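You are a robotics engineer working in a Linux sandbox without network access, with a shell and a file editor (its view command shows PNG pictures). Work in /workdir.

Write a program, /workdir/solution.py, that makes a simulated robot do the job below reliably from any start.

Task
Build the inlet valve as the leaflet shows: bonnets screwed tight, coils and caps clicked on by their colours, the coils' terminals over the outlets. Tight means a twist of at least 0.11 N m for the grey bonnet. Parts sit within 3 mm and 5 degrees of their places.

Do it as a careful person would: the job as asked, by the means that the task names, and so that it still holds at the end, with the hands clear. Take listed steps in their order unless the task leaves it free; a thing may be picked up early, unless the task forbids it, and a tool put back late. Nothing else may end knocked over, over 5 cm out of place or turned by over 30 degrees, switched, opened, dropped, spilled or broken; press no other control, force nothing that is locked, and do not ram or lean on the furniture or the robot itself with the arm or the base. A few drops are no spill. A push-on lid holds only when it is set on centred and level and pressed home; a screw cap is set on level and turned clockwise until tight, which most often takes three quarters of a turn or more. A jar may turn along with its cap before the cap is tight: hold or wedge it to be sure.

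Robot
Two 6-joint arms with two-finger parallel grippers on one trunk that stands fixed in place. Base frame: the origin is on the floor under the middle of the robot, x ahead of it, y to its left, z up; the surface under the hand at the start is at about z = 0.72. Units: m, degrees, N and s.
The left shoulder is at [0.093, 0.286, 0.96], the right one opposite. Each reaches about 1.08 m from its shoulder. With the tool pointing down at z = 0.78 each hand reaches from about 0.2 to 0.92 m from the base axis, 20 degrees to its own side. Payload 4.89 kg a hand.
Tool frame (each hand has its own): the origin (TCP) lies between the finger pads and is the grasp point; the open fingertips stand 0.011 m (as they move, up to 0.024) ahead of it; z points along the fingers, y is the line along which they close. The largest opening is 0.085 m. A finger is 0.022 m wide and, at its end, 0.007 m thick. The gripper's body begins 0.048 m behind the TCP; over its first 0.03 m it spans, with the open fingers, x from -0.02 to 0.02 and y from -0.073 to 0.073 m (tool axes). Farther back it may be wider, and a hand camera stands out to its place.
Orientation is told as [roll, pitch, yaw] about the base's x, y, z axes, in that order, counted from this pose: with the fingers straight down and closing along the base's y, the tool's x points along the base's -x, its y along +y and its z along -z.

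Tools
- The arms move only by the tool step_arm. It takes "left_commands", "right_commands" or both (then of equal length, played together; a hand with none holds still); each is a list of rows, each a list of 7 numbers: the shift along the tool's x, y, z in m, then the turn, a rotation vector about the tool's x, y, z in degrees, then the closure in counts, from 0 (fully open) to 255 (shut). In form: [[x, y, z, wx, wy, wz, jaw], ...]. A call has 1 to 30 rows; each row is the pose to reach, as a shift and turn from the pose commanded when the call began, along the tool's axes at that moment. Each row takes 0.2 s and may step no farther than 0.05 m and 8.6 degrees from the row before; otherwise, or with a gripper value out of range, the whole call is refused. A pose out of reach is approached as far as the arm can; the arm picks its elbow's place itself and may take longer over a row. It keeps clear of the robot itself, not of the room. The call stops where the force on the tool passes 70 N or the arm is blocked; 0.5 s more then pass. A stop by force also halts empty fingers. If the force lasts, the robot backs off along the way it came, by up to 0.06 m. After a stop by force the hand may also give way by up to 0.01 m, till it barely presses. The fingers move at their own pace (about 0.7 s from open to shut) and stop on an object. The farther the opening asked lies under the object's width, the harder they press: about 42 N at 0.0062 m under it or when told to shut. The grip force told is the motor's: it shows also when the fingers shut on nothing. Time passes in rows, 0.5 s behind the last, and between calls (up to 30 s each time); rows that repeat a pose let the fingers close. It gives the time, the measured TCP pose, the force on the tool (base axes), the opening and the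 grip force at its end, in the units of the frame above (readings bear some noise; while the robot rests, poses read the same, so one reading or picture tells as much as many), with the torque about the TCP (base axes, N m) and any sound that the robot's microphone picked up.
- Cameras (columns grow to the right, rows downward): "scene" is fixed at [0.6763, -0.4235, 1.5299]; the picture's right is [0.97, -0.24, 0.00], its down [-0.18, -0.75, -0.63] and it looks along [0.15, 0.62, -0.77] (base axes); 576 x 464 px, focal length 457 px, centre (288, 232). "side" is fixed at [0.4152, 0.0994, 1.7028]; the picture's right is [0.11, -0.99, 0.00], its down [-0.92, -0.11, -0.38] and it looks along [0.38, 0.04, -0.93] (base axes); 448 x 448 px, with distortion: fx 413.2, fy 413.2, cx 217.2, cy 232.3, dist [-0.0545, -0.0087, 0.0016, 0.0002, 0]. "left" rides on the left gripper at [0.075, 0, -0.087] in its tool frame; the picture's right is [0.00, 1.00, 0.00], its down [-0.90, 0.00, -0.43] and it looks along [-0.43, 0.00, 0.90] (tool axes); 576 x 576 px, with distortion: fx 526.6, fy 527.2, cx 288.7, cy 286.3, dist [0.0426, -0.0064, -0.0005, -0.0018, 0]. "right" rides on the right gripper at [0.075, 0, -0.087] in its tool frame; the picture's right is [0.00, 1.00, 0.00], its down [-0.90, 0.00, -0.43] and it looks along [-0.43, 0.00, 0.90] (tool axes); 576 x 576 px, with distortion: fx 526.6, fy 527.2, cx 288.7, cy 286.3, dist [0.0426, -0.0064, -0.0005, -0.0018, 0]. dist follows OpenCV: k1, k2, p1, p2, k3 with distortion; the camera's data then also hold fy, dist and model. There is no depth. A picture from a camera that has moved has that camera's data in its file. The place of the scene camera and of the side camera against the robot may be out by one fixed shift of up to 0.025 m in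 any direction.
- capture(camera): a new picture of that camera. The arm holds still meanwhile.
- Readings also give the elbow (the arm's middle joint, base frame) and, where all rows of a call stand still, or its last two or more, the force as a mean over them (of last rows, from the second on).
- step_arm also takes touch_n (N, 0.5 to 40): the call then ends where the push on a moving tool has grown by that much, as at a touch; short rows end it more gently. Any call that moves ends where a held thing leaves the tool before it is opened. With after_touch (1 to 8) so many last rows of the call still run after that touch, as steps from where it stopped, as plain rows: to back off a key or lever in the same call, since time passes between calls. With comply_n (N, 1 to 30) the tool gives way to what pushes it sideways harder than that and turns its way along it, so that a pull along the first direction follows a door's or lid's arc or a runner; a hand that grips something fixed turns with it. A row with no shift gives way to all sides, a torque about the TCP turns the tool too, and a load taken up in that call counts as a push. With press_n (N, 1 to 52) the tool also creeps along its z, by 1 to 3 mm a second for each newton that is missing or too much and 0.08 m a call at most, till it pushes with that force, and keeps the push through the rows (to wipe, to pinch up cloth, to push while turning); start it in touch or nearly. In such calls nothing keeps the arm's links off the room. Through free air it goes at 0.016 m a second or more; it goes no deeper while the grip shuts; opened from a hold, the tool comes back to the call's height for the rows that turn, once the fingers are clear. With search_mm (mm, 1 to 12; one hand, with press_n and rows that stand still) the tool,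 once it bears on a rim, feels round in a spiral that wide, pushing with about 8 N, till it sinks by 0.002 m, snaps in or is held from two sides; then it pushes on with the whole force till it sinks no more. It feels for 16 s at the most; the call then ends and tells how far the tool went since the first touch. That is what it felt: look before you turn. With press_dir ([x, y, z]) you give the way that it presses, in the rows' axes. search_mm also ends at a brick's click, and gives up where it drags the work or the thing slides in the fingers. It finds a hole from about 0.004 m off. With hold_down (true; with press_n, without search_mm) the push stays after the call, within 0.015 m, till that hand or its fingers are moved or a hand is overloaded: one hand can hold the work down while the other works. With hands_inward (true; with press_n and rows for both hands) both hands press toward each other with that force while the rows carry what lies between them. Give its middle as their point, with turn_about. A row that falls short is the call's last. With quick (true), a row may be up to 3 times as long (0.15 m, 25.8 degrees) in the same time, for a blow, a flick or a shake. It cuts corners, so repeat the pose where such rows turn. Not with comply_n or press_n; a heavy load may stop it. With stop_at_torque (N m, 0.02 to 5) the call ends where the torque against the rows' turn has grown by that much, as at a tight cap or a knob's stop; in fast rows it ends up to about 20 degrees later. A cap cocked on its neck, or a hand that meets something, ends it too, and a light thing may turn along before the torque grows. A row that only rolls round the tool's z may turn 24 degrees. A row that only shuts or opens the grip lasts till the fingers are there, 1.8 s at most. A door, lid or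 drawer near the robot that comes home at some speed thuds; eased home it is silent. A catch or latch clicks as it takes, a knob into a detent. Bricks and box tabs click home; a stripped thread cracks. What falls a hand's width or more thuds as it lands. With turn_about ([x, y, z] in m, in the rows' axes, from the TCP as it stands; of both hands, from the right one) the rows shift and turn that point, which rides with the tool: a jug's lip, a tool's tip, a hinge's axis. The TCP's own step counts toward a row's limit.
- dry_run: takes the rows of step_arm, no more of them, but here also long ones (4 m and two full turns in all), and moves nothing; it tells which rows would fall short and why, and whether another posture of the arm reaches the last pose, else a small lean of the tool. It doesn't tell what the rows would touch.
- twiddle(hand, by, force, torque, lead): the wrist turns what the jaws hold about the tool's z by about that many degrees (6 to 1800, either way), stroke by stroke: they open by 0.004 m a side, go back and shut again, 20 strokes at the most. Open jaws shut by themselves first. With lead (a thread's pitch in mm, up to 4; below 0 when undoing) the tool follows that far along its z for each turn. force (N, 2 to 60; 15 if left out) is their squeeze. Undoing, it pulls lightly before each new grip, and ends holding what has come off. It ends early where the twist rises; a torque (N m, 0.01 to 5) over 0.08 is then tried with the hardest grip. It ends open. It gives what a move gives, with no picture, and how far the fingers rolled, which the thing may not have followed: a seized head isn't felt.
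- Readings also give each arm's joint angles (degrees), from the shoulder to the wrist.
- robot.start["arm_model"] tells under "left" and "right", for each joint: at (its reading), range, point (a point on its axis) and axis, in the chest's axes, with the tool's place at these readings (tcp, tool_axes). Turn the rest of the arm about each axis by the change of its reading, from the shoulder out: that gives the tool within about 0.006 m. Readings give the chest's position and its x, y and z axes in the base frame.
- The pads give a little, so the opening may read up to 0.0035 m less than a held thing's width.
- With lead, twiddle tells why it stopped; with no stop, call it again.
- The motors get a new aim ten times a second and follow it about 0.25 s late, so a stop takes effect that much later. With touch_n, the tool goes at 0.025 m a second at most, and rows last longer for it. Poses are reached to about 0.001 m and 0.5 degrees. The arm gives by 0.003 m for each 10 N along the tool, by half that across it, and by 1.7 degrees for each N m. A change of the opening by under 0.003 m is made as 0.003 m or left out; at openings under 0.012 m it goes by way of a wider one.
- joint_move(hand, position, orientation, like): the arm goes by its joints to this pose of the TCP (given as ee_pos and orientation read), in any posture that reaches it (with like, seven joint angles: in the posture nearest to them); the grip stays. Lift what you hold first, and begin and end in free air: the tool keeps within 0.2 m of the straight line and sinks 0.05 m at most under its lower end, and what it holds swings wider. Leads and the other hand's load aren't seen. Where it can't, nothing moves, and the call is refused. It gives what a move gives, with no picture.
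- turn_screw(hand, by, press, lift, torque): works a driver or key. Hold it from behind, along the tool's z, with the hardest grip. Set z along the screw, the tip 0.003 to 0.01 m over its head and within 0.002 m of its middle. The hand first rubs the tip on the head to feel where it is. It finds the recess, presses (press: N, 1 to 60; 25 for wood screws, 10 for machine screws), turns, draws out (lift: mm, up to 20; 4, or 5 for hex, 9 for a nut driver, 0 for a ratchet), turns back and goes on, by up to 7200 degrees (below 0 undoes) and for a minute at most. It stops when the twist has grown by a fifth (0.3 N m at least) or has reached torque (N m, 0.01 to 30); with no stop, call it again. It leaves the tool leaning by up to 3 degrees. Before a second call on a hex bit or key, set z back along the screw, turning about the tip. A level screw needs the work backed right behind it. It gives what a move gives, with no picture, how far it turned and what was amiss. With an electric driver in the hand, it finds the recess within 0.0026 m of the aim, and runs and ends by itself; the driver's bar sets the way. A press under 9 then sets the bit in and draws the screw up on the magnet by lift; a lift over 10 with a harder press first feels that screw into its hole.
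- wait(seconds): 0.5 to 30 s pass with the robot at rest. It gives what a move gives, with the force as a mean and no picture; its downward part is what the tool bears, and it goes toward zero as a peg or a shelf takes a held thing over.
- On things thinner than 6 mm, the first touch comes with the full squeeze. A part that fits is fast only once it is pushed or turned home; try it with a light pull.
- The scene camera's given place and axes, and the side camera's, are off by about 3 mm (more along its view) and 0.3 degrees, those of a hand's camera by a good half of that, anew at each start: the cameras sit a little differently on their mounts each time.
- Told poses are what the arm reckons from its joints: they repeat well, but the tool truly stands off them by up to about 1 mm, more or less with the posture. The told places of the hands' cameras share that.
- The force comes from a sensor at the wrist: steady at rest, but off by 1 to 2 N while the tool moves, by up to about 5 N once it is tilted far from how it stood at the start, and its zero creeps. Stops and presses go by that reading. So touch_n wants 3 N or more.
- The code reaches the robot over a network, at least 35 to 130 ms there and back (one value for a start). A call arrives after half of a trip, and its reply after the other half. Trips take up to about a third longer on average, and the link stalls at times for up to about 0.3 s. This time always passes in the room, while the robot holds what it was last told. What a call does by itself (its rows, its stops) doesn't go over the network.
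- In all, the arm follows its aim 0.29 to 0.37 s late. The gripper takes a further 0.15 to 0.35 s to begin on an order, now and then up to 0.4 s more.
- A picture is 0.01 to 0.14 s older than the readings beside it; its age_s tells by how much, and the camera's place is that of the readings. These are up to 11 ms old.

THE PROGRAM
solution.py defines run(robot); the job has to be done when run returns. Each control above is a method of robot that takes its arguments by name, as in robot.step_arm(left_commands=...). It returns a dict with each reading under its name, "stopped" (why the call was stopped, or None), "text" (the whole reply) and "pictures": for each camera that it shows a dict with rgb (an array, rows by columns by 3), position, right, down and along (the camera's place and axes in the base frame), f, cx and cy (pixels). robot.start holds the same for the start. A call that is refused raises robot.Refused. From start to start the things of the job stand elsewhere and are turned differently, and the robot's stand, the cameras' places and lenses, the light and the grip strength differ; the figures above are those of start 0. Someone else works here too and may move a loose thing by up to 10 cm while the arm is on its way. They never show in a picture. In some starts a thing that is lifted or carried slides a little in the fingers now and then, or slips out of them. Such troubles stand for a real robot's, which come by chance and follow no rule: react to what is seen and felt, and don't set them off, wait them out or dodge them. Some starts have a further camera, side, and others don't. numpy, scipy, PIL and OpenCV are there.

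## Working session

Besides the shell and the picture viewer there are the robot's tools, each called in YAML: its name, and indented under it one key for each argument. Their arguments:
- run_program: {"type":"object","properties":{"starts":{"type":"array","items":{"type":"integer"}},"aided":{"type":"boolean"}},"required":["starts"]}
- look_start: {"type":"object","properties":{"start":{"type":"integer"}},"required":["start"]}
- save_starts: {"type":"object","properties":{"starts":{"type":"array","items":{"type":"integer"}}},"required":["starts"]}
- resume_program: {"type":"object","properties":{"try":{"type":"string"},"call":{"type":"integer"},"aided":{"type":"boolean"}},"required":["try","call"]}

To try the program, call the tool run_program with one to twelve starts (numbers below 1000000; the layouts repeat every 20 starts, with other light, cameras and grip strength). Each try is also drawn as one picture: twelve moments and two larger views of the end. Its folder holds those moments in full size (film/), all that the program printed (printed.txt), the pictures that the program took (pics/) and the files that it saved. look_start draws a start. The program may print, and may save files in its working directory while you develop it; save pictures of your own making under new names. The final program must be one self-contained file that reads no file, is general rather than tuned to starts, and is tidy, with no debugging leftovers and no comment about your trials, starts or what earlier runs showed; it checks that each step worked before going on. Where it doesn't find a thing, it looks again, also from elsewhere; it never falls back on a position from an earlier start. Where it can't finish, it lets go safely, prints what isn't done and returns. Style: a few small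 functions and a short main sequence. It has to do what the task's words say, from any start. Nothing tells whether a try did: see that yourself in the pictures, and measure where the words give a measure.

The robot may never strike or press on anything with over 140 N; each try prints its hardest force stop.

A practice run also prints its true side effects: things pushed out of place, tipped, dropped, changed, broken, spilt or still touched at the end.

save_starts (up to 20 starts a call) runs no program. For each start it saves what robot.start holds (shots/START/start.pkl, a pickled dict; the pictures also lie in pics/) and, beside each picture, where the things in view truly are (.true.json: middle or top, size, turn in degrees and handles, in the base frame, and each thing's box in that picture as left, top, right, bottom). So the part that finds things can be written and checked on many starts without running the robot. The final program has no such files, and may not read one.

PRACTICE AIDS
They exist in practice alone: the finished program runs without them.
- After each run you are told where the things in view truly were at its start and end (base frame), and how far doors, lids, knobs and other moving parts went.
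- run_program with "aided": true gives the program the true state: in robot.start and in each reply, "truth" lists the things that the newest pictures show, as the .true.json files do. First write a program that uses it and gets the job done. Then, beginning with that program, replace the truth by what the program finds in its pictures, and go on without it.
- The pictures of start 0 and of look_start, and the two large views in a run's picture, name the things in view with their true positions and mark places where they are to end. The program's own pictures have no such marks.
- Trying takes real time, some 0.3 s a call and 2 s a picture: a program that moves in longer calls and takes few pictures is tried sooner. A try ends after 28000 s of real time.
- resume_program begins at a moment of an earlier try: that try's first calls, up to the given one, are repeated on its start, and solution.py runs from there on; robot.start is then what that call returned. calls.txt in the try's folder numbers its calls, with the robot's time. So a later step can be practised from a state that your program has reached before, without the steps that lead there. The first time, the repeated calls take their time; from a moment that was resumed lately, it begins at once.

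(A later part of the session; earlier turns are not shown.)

View /workdir/v/side0.png

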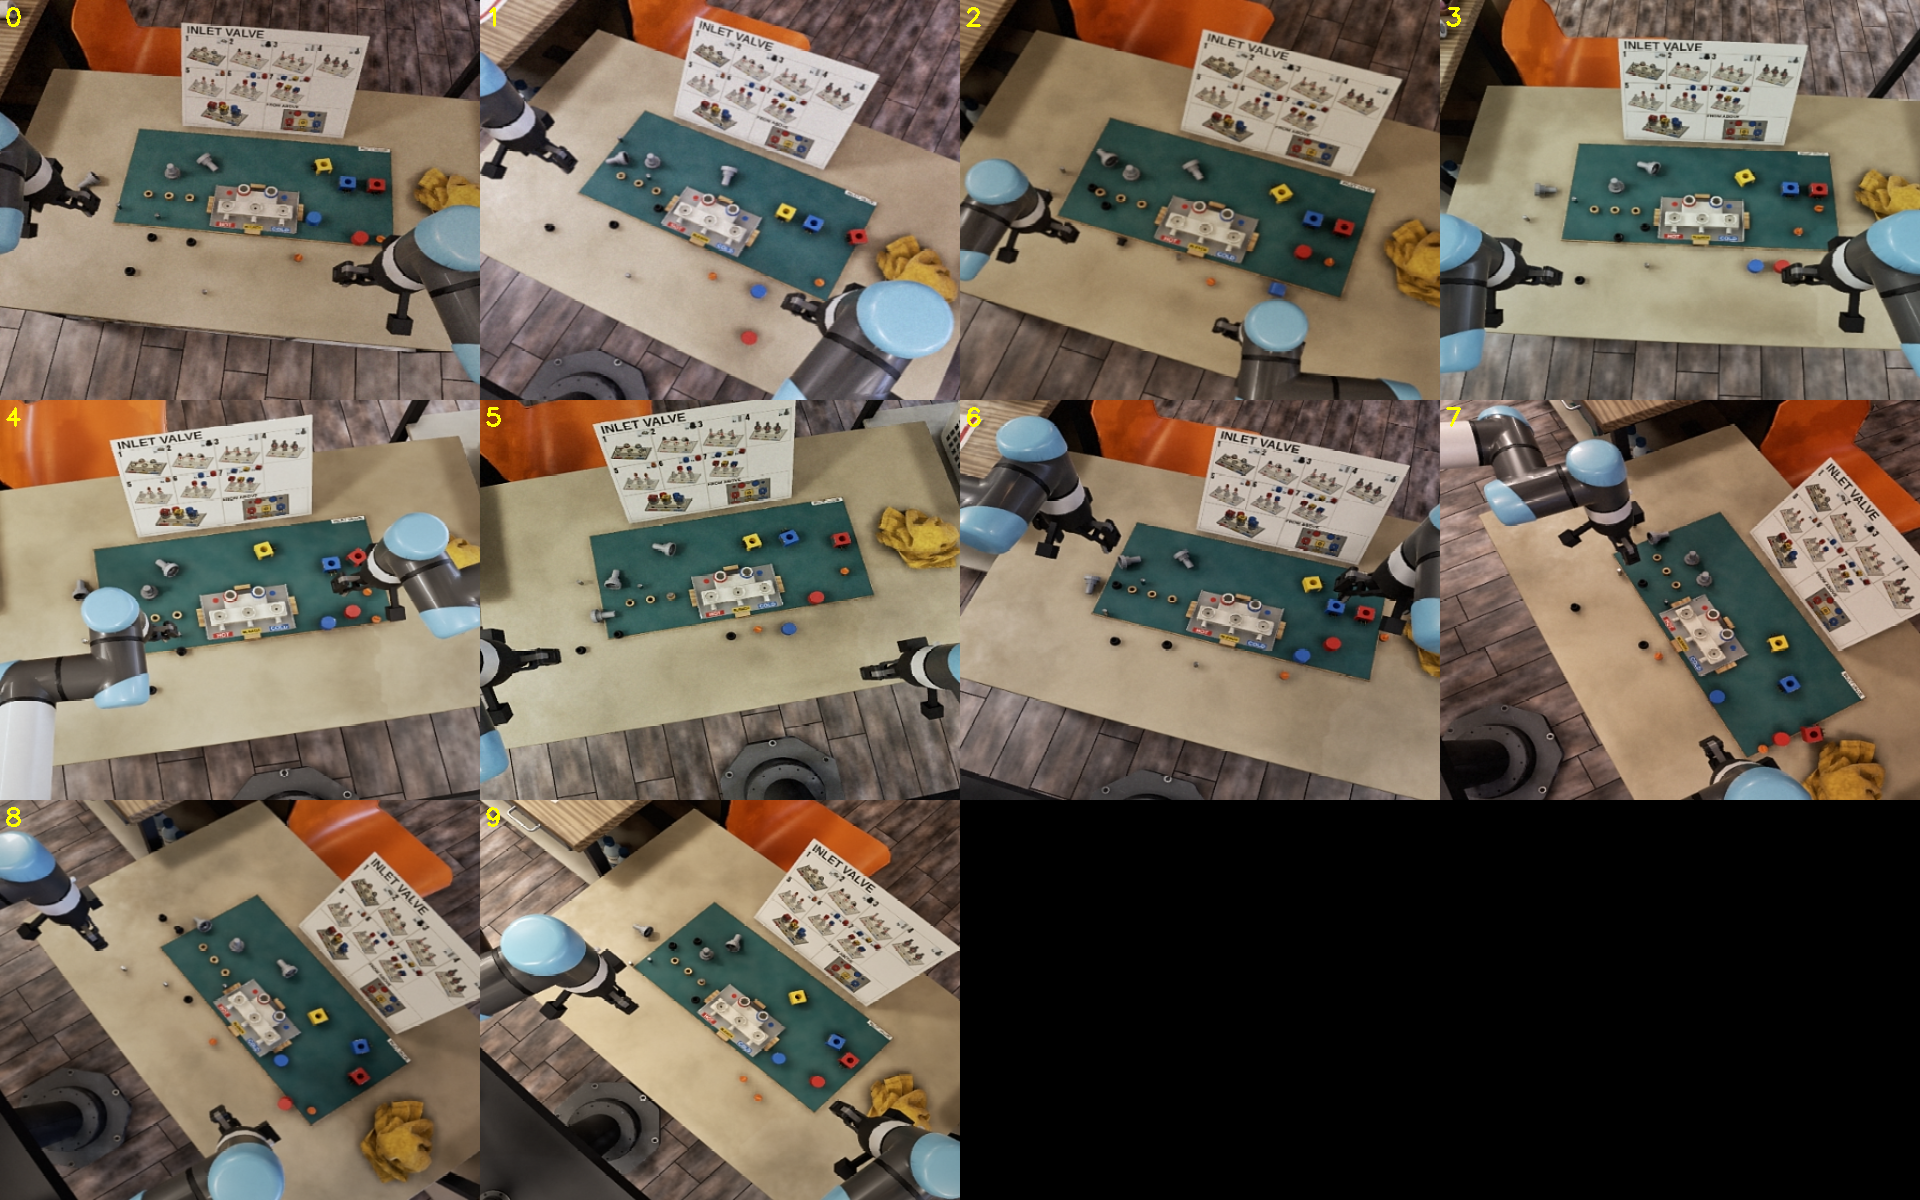

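View /workdir/v/side1.png

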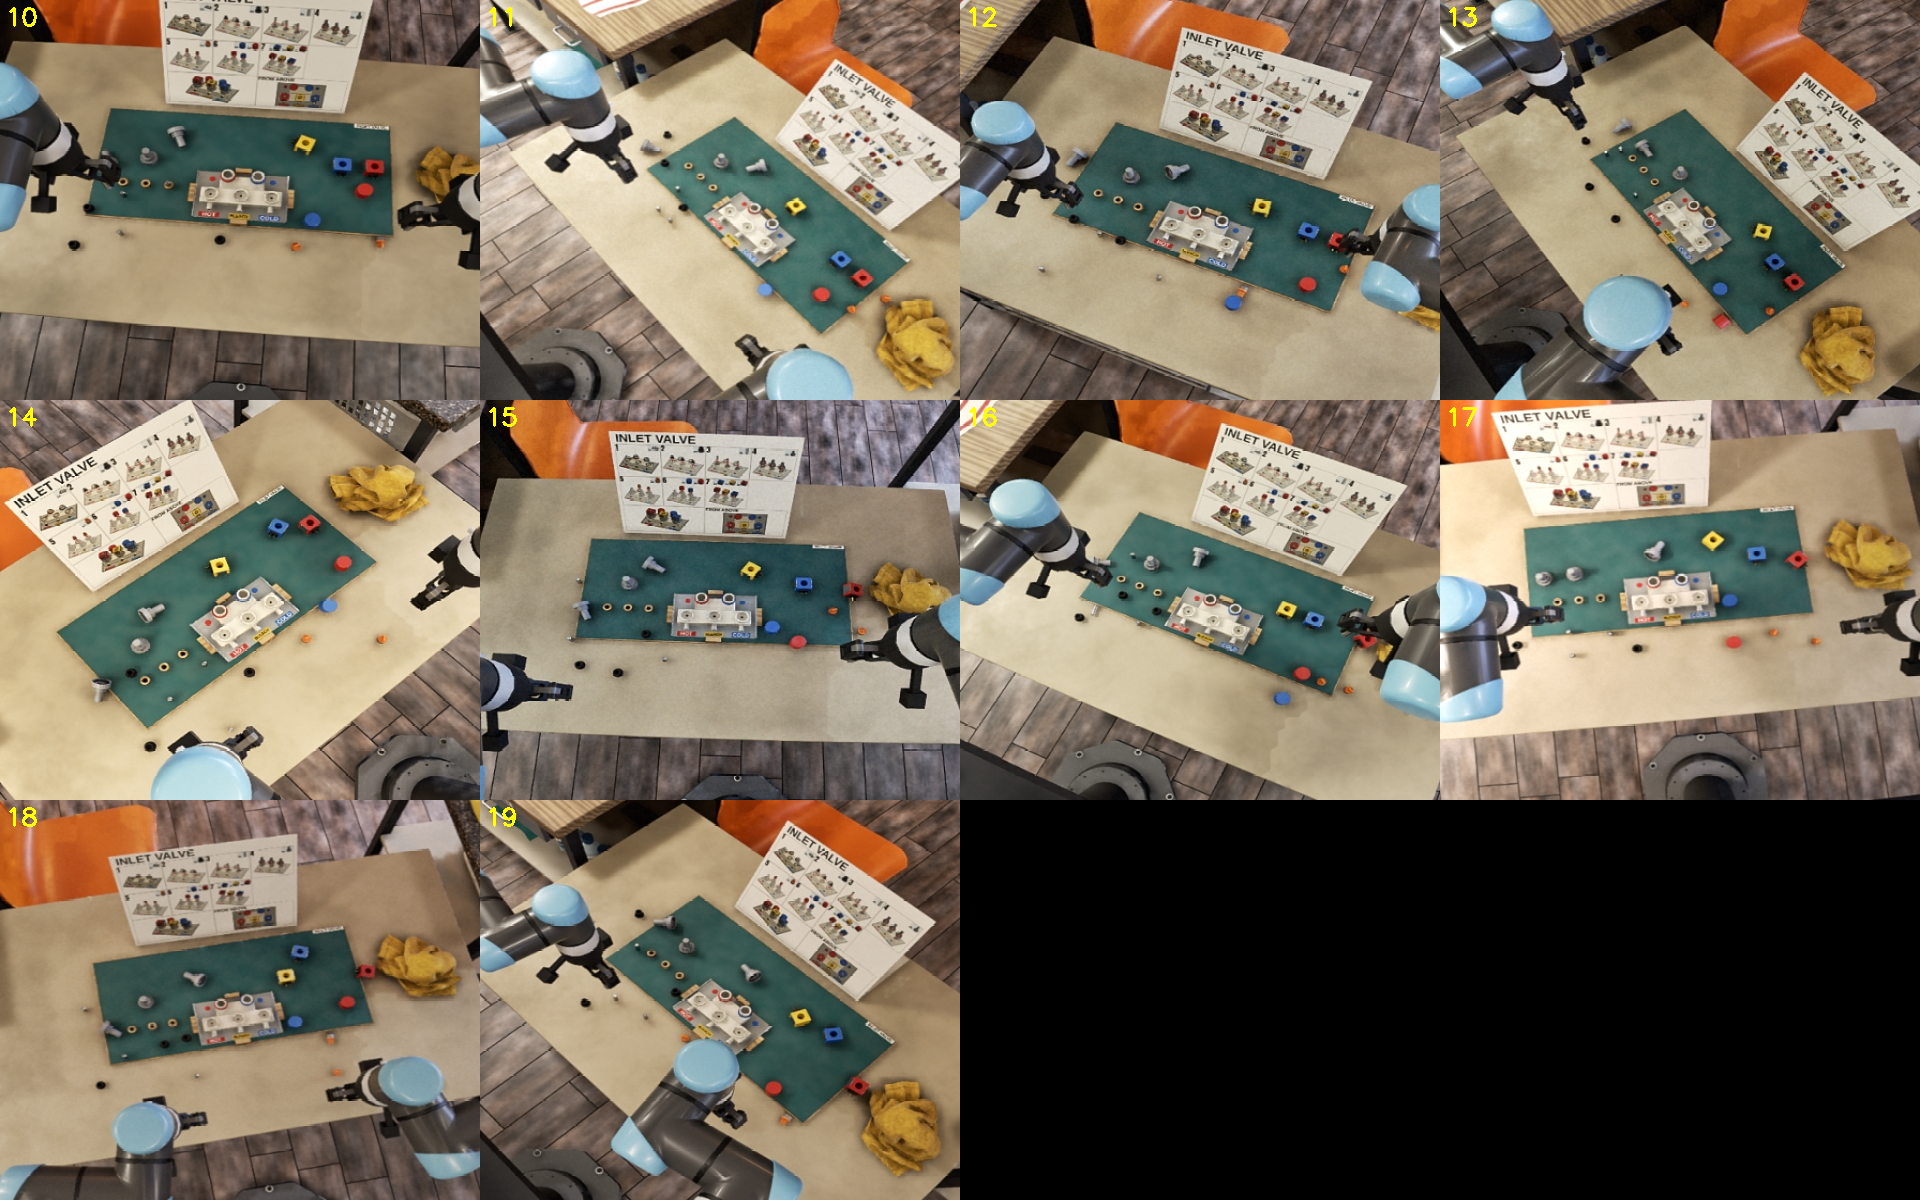

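View /workdir/v/scene0.png

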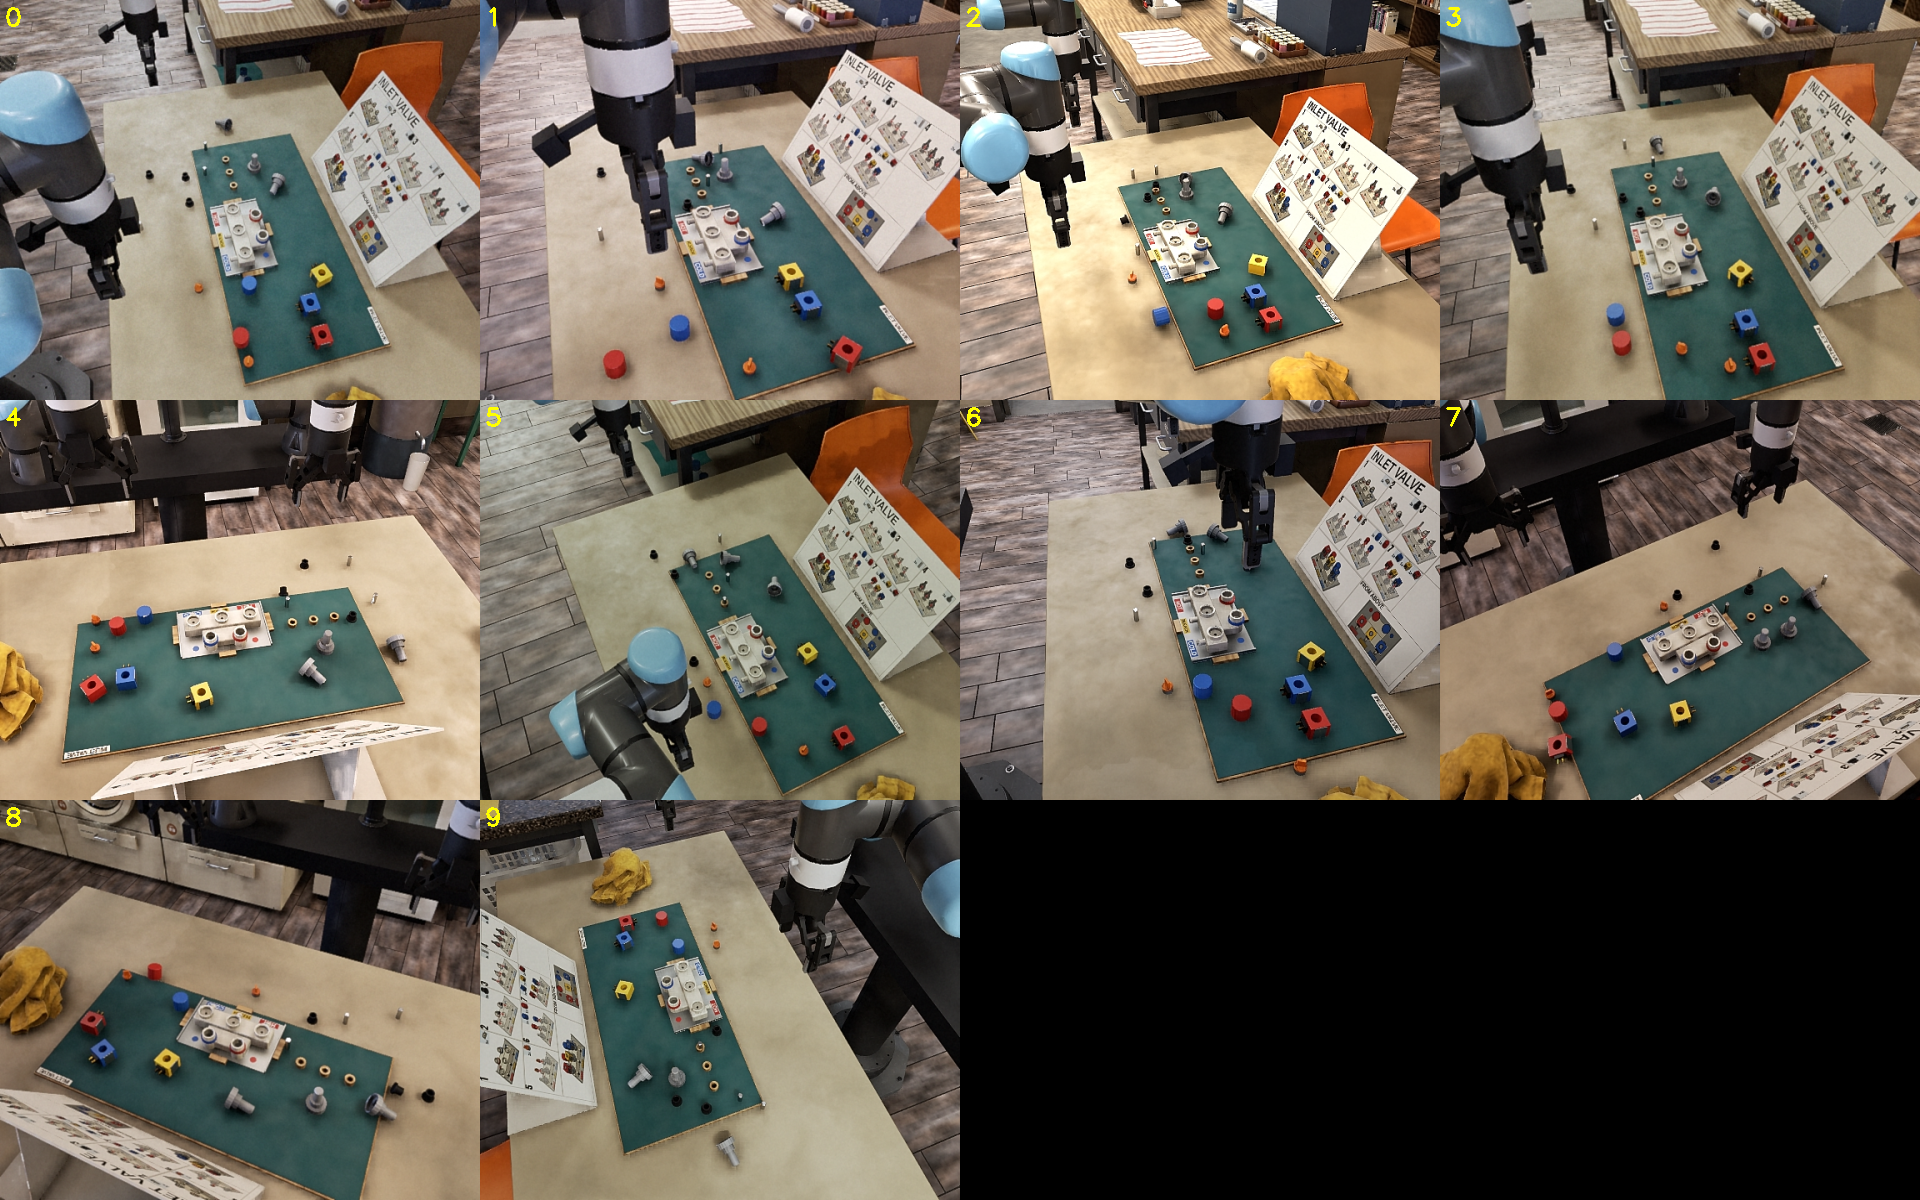

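```bash
cd /workdir; python3 - <<'E'
import json,glob
ab={'black diaphragm':'D','steel plunger':'P','grey bonnet':'B','orange inlet strainer':'S','red coil':'Cr','blue coil':'Cb','yellow coil':'Cy','red inlet cap':'Kr','blue inlet cap':'Kb'}
for s in range(20):
    th={}
    for f in glob.glob(f'/workdir/shots/{s}/pics/*.true.json'):
        for t in json.load(open(f))['things']:
            th[(t['name'],tuple(t.get('centre',t.get('top'))))]=t
    print('---',s,len(th))
    out=[]
    for k in sorted(th,key=lambda k:ab.get(k[0],k[0])):
        t=th[k];c=t['centre']
        out.append(f"{ab.get(k[0],k[0])}({c[0]*1000:.0f},{c[1]*1000:.0f},{c[2]*1000-720:.0f})"+(f"T{t['tilt']}y{t['yaw']:.0f}" if t['tilt'] else ''))
    print(' '.join(out))
E
```

```text
--- 0 16
B(925,225,22)T105y-40 B(888,312,34) B(838,515,14)T105y-140 Cb(891,-112,21) Cr(891,-182,21) Cy(946,-46,21) D(687,236,9) D(690,328,9) D(591,361,9) Kb(781,-37,22) Kr(735,-144,22) P(554,187,15) P(766,419,23) P(746,322,23) S(739,-192,21) S(669,-10,13)
--- 1 16
B(881,-72,22)T105y-76 B(838,112,34) B(801,193,22)T105y-143 Cb(841,-312,21) Cr(858,-412,21) Cy(841,-242,21) D(722,28,17) D(632,98,9) D(553,228,9) Kb(625,-283,14) Kr(512,-317,14) P(526,-8,15) P(863,222,23) P(790,94,23) S(709,-391,21) S(614,-174,13)
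--- 2 16
B(942,77,22)T105y-40 B(888,212,34) B(916,287,22)T105y149 Cb(891,-212,21) Cr(891,-282,21) Cy(949,-120,21) D(703,163,10)T105y-90 D(821,280,17) D(784,232,17) Kb(696,-194,16)T90y91 Kr(806,-217,22) P(705,30,15) P(777,369,15) P(847,365,15) S(670,-55,13) S(801,-278,21)
--- 3 16
B(956,190,22)T105y154 B(888,262,34) B(871,435,14)T105y7 Cb(891,-162,21) Cr(891,-232,21) Cy(933,-59,21) D(767,182,17) D(735,242,17) D(612,320,9) Kb(668,-75,14) Kr(670,-135,14) P(658,171,15) P(838,357,23) P(778,469,15) S(842,-230,21) S(770,-177,21)
--- 4 16
B(854,215,22)T105y128 B(788,262,34) B(825,417,14)T105y91 Cb(791,-162,21) Cr(803,-231,21) Cy(864,-23,21) D(613,213,13)T28y47 D(722,348,17) D(524,293,9) Kb(636,-122,22) Kr(658,-183,22) P(658,210,23) P(676,423,15) P(541,409,15) S(708,-230,21) S(630,-233,21)
--- 5 16
B(959,201,22)T105y149 B(891,332,22)T105y73 B(790,374,21)T85y-4 Cb(934,-106,21) Cr(891,-232,21) Cy(932,-9,21) D(674,89,9) D(704,448,9) D(730,351,17) Kb(667,-48,14) Kr(741,-131,22) P(814,208,23) P(897,418,15) P(855,274,23) S(681,23,13) S(805,-219,21)
--- 6 16
B(838,113,22)T105y-40 B(799,242,22)T105y39 B(700,309,14)T105y-83 Cb(791,-262,21) Cr(791,-332,21) Cy(855,-203,21) D(587,80,9) D(562,196,9) D(717,249,17) Kb(640,-216,22) Kr(691,-275,22) P(551,1,15) P(630,242,23) P(742,190,23) S(581,-193,13) S(749,-390,13)
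--- 7 16
B(882,140,34) B(888,212,34) B(851,317,22)T105y89 Cb(891,-212,21) Cr(880,-343,18)T14y72 Cy(937,-100,21) D(664,40,9) D(569,216,9) D(745,202,17) Kb(741,-164,22) Kr(808,-321,22) P(766,120,23) P(712,261,15) P(815,388,15) S(762,-323,21) S(679,-6,13)
--- 8 16
B(947,-17,22)T105y177 B(888,112,34) B(854,230,18)T116y-177 Cb(958,-319,21) Cr(891,-382,21) Cy(929,-188,21) D(690,45,9) D(796,248,10)T104y8 D(783,306,9) Kb(771,-237,22) Kr(709,-341,18)T18y-95 P(787,21,23) P(669,114,15) P(609,218,15) S(748,-393,21) S(668,-97,13)
--- 9 16
B(871,135,22)T105y110 B(788,162,34) B(728,351,14)T105y-170 Cb(823,-269,21) Cr(791,-332,21) Cy(857,-111,21) D(662,80,17) D(746,249,17) D(803,211,17) Kb(678,-199,22) Kr(695,-316,22) P(714,108,23) P(626,286,15) P(669,255,23) S(557,-243,13) S(572,-178,13)
--- 10 16
B(900,202,22)T105y-65 B(838,262,34) B(826,352,22)T105y115 Cb(841,-162,21) Cr(841,-232,21) Cy(904,-74,21) D(632,84,9) D(592,387,9) D(687,371,17) Kb(693,-102,22) Kr(782,-211,22) P(764,208,23) P(728,300,23) P(628,292,15) S(653,-248,9)T89y-88 S(627,-73,13)
--- 11 16
B(945,88,22)T105y-118 B(888,162,34) B(781,327,14)T105y29 Cb(891,-262,21) Cr(891,-332,21) Cy(924,-75,21) D(714,107,14)T30y-104 D(773,258,17) D(846,342,9) Kb(706,-209,18)T15y29 Kr(794,-302,22) P(664,95,15) P(663,142,15) P(740,159,23) S(820,-376,21) S(904,-408,13)
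--- 12 16
B(899,120,22)T105y53 B(838,212,34) B(839,359,14)T105y-106 Cb(841,-212,21) Cr(841,-282,21) Cy(870,-88,21) D(663,153,13)T28y32 D(715,371,9) D(676,274,17) Kb(611,-134,14) Kr(714,-259,22) P(606,34,15) P(660,201,15) P(525,271,15) S(785,-318,21) S(647,-141,9)T89y-92
--- 13 16
B(832,140,34) B(807,260,22)T105y-2 B(802,372,14)T105y-88 Cb(841,-212,21) Cr(841,-282,21) Cy(879,-121,21) D(618,123,9) D(621,249,9) D(699,390,9) Kb(698,-194,22) Kr(648,-265,16)T90y92 P(698,149,23) P(716,309,23) P(754,297,23) S(754,-309,21) S(608,-178,13)
--- 14 16
B(939,236,22)T105y-3 B(888,312,34) B(853,444,18)T116y-144 Cb(935,-115,21) Cr(891,-182,21) Cy(941,57,21) D(690,183,9) D(848,369,17) D(687,449,9) Kb(706,-55,18)T15y133 Kr(767,-159,22) P(764,241,23) P(612,302,15) P(744,347,23) S(674,37,13) S(567,-83,13)
--- 15 16
B(893,252,22)T105y-28 B(838,312,34) B(748,411,22)T105y-64 Cb(841,-112,21) Cr(828,-234,20)T22y-94 Cy(883,10,21) D(689,259,17) D(580,317,9) D(597,407,9) Kb(716,-35,22) Kr(676,-95,22) P(619,211,15) P(843,439,15) P(667,435,15) S(771,-182,21) S(716,-252,13)
--- 16 16
B(854,65,22)T105y-81 B(788,162,34) B(737,279,18)T93y26 Cb(791,-262,21) Cr(794,-389,19)T12y-124 Cy(791,-192,21) D(664,86,17) D(672,182,17) D(569,247,9) Kb(567,-277,14) Kr(646,-292,22) P(613,108,15) P(604,224,5)T90y-80 P(790,215,23) S(646,-340,21) S(653,-407,13)
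--- 17 16
B(885,66,22)T105y54 B(838,262,34) B(832,334,34) Cb(841,-162,21) Cr(817,-259,21) Cy(902,-72,21) D(618,139,9) D(778,431,9) D(655,413,9) Kb(725,-85,22) Kr(611,-82,14) P(663,196,15) P(678,286,23) P(614,285,15) S(627,-178,13) S(594,-271,13)
--- 18 16
B(939,83,22)T105y139 B(888,212,34) B(819,307,22)T105y-40 Cb(959,-189,21) Cr(877,-337,20)T13y161 Cy(891,-142,21) D(764,133,17) D(756,188,17) D(669,359,9) Kb(758,-134,22) Kr(791,-273,22) P(652,128,15) P(895,366,15) P(737,286,23) S(695,-211,9)T89y84 S(597,-204,13)
--- 19 16
B(889,50,22)T105y167 B(838,212,34) B(853,310,22)T105y-146 Cb(894,-209,21) Cr(819,-346,18)T13y-77 Cy(877,-123,21) D(723,128,17) D(551,255,9) D(834,383,9) Kb(623,-83,14) Kr(689,-222,22) P(624,123,15) P(751,293,23) P(611,214,15) S(652,-294,9)T89y-82 S(648,15,13)
```

```bash
mkdir -p /workdir/dev; cd /workdir; cat > dev/base.py <<'E'
import numpy as np, cv2, pickle, time
from scipy.spatial.transform import Rotation as Rot
DOWN = np.diag([-1.0, 1.0, -1.0])
CAM_P = np.array([0.075, 0, -0.087]); CAM_A = np.array([-0.4307, 0, 0.9025])
def rpy(r=0, p=0, y=0):
    return Rot.from_euler('xyz', [r, p, y], degrees=True).as_matrix() @ DOWN
class Arm:
    def __init__(s, robot, side):
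        s.r, s.side, s.last, s.jaw = robot, side, robot.start, 0
    def get(s, k): return np.array(s.last[f'{s.side}_{k}'])
    @property
    def p(s): return s.get('ee_pos')
    @property
    def R(s): return rpy(*s.get('orientation'))
    def step(s, rows, **kw):
        s.last = s.r.step_arm(**{f'{s.side}_commands': [[float(v) for v in r] for r in rows]}, **kw)
        if s.last['stopped']: print('STOP', s.last['stopped'])
        return s.last
    def move(s, p=None, R=None, jaw=None, v=0.04, w=8, **kw):
        p = s.p if p is None else np.array(p, float); R = s.R if R is None else R
        if jaw is not None: s.jaw = jaw
        while True:
            d = s.R.T @ (p - s.p); a = Rot.from_matrix(s.R.T @ R).as_rotvec(degrees=True)
            n = int(max(1, np.ceil(np.linalg.norm(d) / v), np.ceil(np.linalg.norm(a) / w)))
            rows = [[*(d * i / n), *(a * i / n), s.jaw] for i in range(1, min(n, 30) + 1)]
            out = s.step(rows, **kw)
            if n <= 30 or out['stopped']: return out
    def look(s, target, dist, R):
        s.move(np.array(target) - R @ (CAM_P + dist * CAM_A), R)
        return s.r.capture(camera=s.side)
E
cat dev/base.py > solution.py; cat >> solution.py <<'E'
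def run(robot):
    print(robot.start.get('truth'))
    print([a for a in dir(robot) if not a.startswith('_')])
    L, R = Arm(robot, 'left'), Arm(robot, 'right')
    R.move([0.55,-0.3,1.0])
    print(R.last.keys(), R.last['pictures'].keys()); print(R.last['text'])
    o = L.look([1.14, 0.08, 0.84], 0.45, rpy(0, -25, 0))
    print(o.keys(), o['text'])
    for y in (0.19, 0.08, -0.03):
        for x, z in ((1.17, 0.87), (1.11, 0.79)):
            L.look([x+0.01, y, z+0.02], 0.22, rpy(0, -25, 0))
    L.move([0.8,0.2,0.95], rpy())
    o = L.look([0.80, 0.09, 0.76], 0.25, rpy(0, 25, 0))
    print(o.get('truth'))
    L.look([0.80, 0.09, 0.76], 0.22, rpy(0, 0, 0))
    L.look([0.80, 0.09, 0.77], 0.24, rpy(0, -35, 0))
E
```

```text
(no output)
```

run_program:
  starts: [0]
  aided: true

```text
start 0: the program ran to its end; ended at 20 s after 22 calls; force stops 0; side effects: none; picture: runs/002_start0/film.png
truly, at the start (base frame, m): black diaphragm middle [0.687, 0.236, 0.729], turned -155.0 degrees; steel plunger middle [0.554, 0.187, 0.735], turned 11.0 degrees; black diaphragm middle [0.69, 0.328, 0.729], turned 68.0 degrees; steel plunger middle [0.766, 0.419, 0.743], turned 2.0 degrees; black diaphragm middle [0.591, 0.361, 0.729], turned 114.0 degrees; steel plunger middle [0.746, 0.322, 0.743], turned 75.0 degrees; orange inlet strainer middle [0.739, -0.192, 0.741], turned 63.0 degrees; orange inlet strainer middle [0.669, -0.01, 0.733], turned 146.0 degrees; grey bonnet middle [0.925, 0.225, 0.742], turned -40.0 degrees; red coil middle [0.891, -0.182, 0.741], turned -90.0 degrees; grey bonnet middle [0.888, 0.312, 0.754], turned -90.0 degrees; yellow coil middle [0.946, -0.046, 0.741], turned -166.0 degrees; grey bonnet middle [0.838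, 0.515, 0.734], turned -140.0 degrees; blue coil middle [0.891, -0.112, 0.741], turned -90.0 degrees; red inlet cap middle [0.735, -0.144, 0.742], turned 70.0 degrees; blue inlet cap middle [0.781, -0.037, 0.742], turned -80.0 degrees
truly, at the end (base frame, m): black diaphragm middle [0.687, 0.236, 0.729], turned -155.0 degrees; steel plunger middle [0.554, 0.187, 0.735], turned 11.0 degrees; black diaphragm middle [0.69, 0.328, 0.729], turned 68.0 degrees; steel plunger middle [0.766, 0.419, 0.743], turned 2.0 degrees; black diaphragm middle [0.591, 0.361, 0.729], turned 114.0 degrees; steel plunger middle [0.746, 0.322, 0.743], turned 75.0 degrees; orange inlet strainer middle [0.739, -0.192, 0.741], turned 63.0 degrees; orange inlet strainer middle [0.669, -0.01, 0.733], turned 146.0 degrees; grey bonnet middle [0.925, 0.225, 0.742], turned -40.0 degrees; red coil middle [0.891, -0.182, 0.741], turned -90.0 degrees; grey bonnet middle [0.888, 0.312, 0.754], turned -90.0 degrees; yellow coil middle [0.946, -0.046, 0.741], turned -166.0 degrees; grey bonnet middle [0.838, 0.515, 0.734], turned -140.0 degrees; blue coil middle [0.891, -0.112, 0.741], turned -90.0 degrees; red inlet cap middle [0.735, -0.144, 0.742], turned 70.0 degrees; blue inlet cap middle [0.781, -0.037, 0.742], turned -80.0 degrees
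 [0.0, -0.0002, 0.9601]
chest axes: [[1.0, -0.0001, 0.0], [0.0001, 1.0, 0.0001], [0.0, -0.0001, 1.0]]
dict_keys(['stopped', 'text', 'taken', 'truth', 'pictures']) taken
[{'name': 'black diaphragm', 'centre': [0.687, 0.236, 0.729], 'size': [0.024, 0.024, 0.019], 'yaw': -155.0, 'tilt': 0, 'foot_top_z': [0.72, 0.739]}, {'name': 'steel plunger', 'centre': [0.554, 0.187, 0.735], 'size': [0.01, 0.01, 0.03], 'yaw': 11.0, 'tilt': 0, 'foot_top_z': [0.72, 0.75]}, {'name': 'black diaphragm', 'centre': [0.69, 0.328, 0.729], 'size': [0.024, 0.024, 0.019], 'yaw': 68.0, 'tilt': 0, 'foot_top_z': [0.72, 0.739]}, {'name': 'steel plunger', 'centre': [0.766, 0.419, 0.743], 'size': [0.01, 0.01, 0.03], 'yaw': 2.0, 'tilt': 0, 'foot_top_z': [0.728, 0.758]}, {'name': 'black diaphragm', 'centre': [0.591, 0.361, 0.729], 'size': [0.024, 0.024, 0.019], 'yaw': 114.0, 'tilt': 0, 'foot_top_z': [0.72, 0.739]}, {'name': 'steel plunger', 'centre': [0.746, 0.322, 0.743], 'size': [0.01, 0.01, 0.03], 'yaw': 75.0, 'tilt': 0, 'foot_top_z': [0.728, 0.758]}, {'name': 'orange inlet strainer', 'centre': [0.739, -0.192, 0.741], 'size': [0.019, 0.019, 0.027], 'yaw': 63.0, 'tilt': 0, 'foot_top_z': [0.728, 0.755]}, {'name': 'orange inlet strainer', 'centre': [0.669, -0.01, 0.733], 'size': [0.019, 0.019, 0.027], 'yaw': 146.0, 'tilt': 0, 'foot_top_z': [0.72, 0.747]}, {'name': 'grey bonnet', 'centre': [0.925, 0.225, 0.742], 'size': [0.039, 0.037, 0.052], 'yaw': -40.0, 'tilt': 105, 'foot_top_z': [0.718, 0.767]}, {'name': 'red coil', 'centre': [0.891, -0.182, 0.741], 'size': [0.038, 0.048, 0.027], 'yaw': -90.0, 'tilt': 0, 'foot_top_z': [0.728, 0.755]}, {'name': 'grey bonnet', 'centre': [0.888, 0.312, 0.754], 'size': [0.039, 0.037, 0.052], 'yaw': -90.0, 'tilt': 0, 'foot_top_z': [0.728, 0.78]}, {'name': 'yellow coil', 'centre':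 [0.946, -0.046, 0.741], 'size': [0.038, 0.048, 0.027], 'yaw': -166.0, 'tilt': 0, 'foot_top_z': [0.728, 0.755]}, {'name': 'grey bonnet', 'centre': [0.838, 0.515, 0.734], 'size': [0.039, 0.037, 0.052], 'yaw': -140.0, 'tilt': 105, 'foot_top_z': [0.71, 0.759]}, {'name': 'blue coil', 'centre': [0.891, -0.112, 0.741], 'size': [0.038, 0.048, 0.027], 'yaw': -90.0, 'tilt': 0, 'foot_top_z': [0.728, 0.755]}, {'name': 'red inlet cap', 'centre': [0.735, -0.144, 0.742], 'size': [0.034, 0.034, 0.028], 'yaw': 70.0, 'tilt': 0, 'foot_top_z': [0.728, 0.755]}, {'name': 'blue inlet cap', 'centre': [0.781, -0.037, 0.742], 'size': [0.034, 0.034, 0.028], 'yaw': -80.0, 'tilt': 0, 'foot_top_z': [0.728, 0.755]}]
```

```bash
cd /workdir; ls runs runs/002_start0 runs/002_start0/*/; cut -c1-600 runs/002_start0/printed.txt | head -8; cat runs/002_start0/calls.txt | cut -c1-200 | head -8
```

```text
runs:
002_start0

runs/002_start0:
calls.txt
film
film.png
pics
printed.txt
solution.py

runs/002_start0/film/:
00_0s.png
01_0s.png
02_5s.png
03_5s.png
04_5s.png
05_10s.png
06_10s.png
07_17s.png
08_17s.png
09_17s.png
10_20s.png
11_20s.png

runs/002_start0/pics/:
000_left.json
000_left.png
000_right.json
000_right.png
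000_scene.json
000_scene.png
000_side.json
000_side.png
004_left.json
004_left.png
006_left.json
006_left.png
008_left.json
008_left.png
010_left.json
010_left.png
013_left.json
013_left.png
015_left.json
015_left.png
017_left.json
017_left.png
021_left.json
021_left.png
023_left.json
023_left.png
025_left.json
025_left.png
[{'name': 'black diaphragm', 'centre': [0.687, 0.236, 0.729], 'size': [0.024, 0.024, 0.019], 'yaw': -155.0, 'tilt': 0, 'foot_top_z': [0.72, 0.739]}, {'name': 'steel plunger', 'centre': [0.554, 0.187, 0.735], 'size': [0.01, 0.01, 0.03], 'yaw': 11.0, 'tilt': 0, 'foot_top_z': [0.72, 0.75]}, {'name': 'black diaphragm', 'centre': [0.69, 0.328, 0.729], 'size': [0.024, 0.024, 0.019], 'yaw': 68.0, 'tilt': 0, 'foot_top_z': [0.72, 0.739]}, {'name': 'steel plunger', 'centre': [0.766, 0.419, 0.743], 'size': [0.01, 0.01, 0.03], 'yaw': 2.0, 'tilt': 0, 'foot_top_z': [0.728, 0.758]}, {'name': 'black diaphragm
['Refused', 'start']
dict_keys(['stopped', 'text', 't', 'left_ee_pos', 'left_orientation', 'left_wrist_force', 'left_moment', 'left_grip_width', 'left_gripper_force', 'left_joint angles', 'left_elbow', 'right_ee_pos', 'right_orientation', 'right_wrist_force', 'right_moment', 'right_grip_width', 'right_gripper_force', 'right_joint angles', 'right_elbow', "right joints allow a turn about the tool's z of", 'chest position', 'chest axes', 'truth', 'pictures']) dict_keys([])
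t: 2.0
left_ee_pos: [0.6523, 0.4274, 1.0021]
left_orientation: [0.0, 0.0, 0.0]
left_wrist_force: [-0.2, 0.1, -0.1]
left_moment: [-0.03, -0.04, 0.0]
1 2.0 s step_arm
2 5.0 s step_arm
3 5.1 s capture
4 6.7 s step_arm
5 6.8 s capture
6 8.2 s step_arm
7 8.3 s capture
8 9.3 s step_arm
```

```bash
cd /workdir; cat > dev/mont.py <<'E'
import sys,cv2,numpy as np,glob,os
def mont(files,out,cols,size=None,label=True):
    ims=[]
    for f in files:
        im=cv2.imread(f) if isinstance(f,str) else f.copy()
        if size: im=cv2.resize(im,(size,int(size*im.shape[0]/im.shape[1])),interpolation=cv2.INTER_AREA if size<im.shape[1] else cv2.INTER_CUBIC)
        if label and isinstance(f,str): cv2.putText(im,os.path.basename(f)[:-4],(3,14),0,0.5,(255,0,255),1)
        ims.append(im)
    h=max(i.shape[0] for i in ims);w=max(i.shape[1] for i in ims)
    ims=[cv2.copyMakeBorder(i,0,h-i.shape[0],0,w-i.shape[1],0) for i in ims]
    while len(ims)%cols: ims.append(np.zeros_like(ims[0]))
    cv2.imwrite(out,np.vstack([np.hstack(ims[i:i+cols]) for i in range(0,len(ims),cols)]))
if __name__=='__main__':
    mont(sys.argv[3:],'v/m.png',int(sys.argv[1]),int(sys.argv[2]))
E
P=runs/002_start0/pics; python3 dev/mont.py 3 576 $P/006_left.png $P/010_left.png $P/015_left.png $P/008_left.png $P/013_left.png $P/017_left.png; cp v/m.png v/m1.png;  python3 dev/mont.py 2 700 $P/004_left.png $P/021_left.png $P/023_left.png $P/025_left.png; sed -n 8,30p runs/002_start0/printed.txt | cut -c1-200
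```

```text
left_moment: [-0.03, -0.04, 0.0]
left_grip_width: 0.0852
left_gripper_force: 0.1
left_joint angles: [-13.8, 14.5, 0.0, 94.5, 108.9, 90.0, -13.9]
left_elbow: [0.165, 0.4389, 1.371]
right_ee_pos: [0.5498, -0.2994, 0.9996]
right_orientation: [0.2, 0.0, 0.0]
right_wrist_force: [0.8, 0.5, 0.2]
right_moment: [-0.06, 0.12, 0.02]
right_grip_width: 0.0852
right_gripper_force: 0.1
right_joint angles: [-1.7, 2.8, 0.0, 108.6, 111.4, 89.8, -1.7]
right_elbow: [0.0809, -0.414, 1.3839]
right joints allow a turn about the tool's z of: [170.0, -170.0]
chest position: [0.0, -0.0002, 0.9601]
chest axes: [[1.0, -0.0001, 0.0], [0.0001, 1.0, 0.0001], [0.0, -0.0001, 1.0]]
dict_keys(['stopped', 'text', 'taken', 'truth', 'pictures']) taken
[{'name': 'black diaphragm', 'centre': [0.687, 0.236, 0.729], 'size': [0.024, 0.024, 0.019], 'yaw': -155.0, 'tilt': 0, 'foot_top_z': [0.72, 0.739]}, {'name': 'steel plunger', 'centre': [0.554, 0.187, 
```

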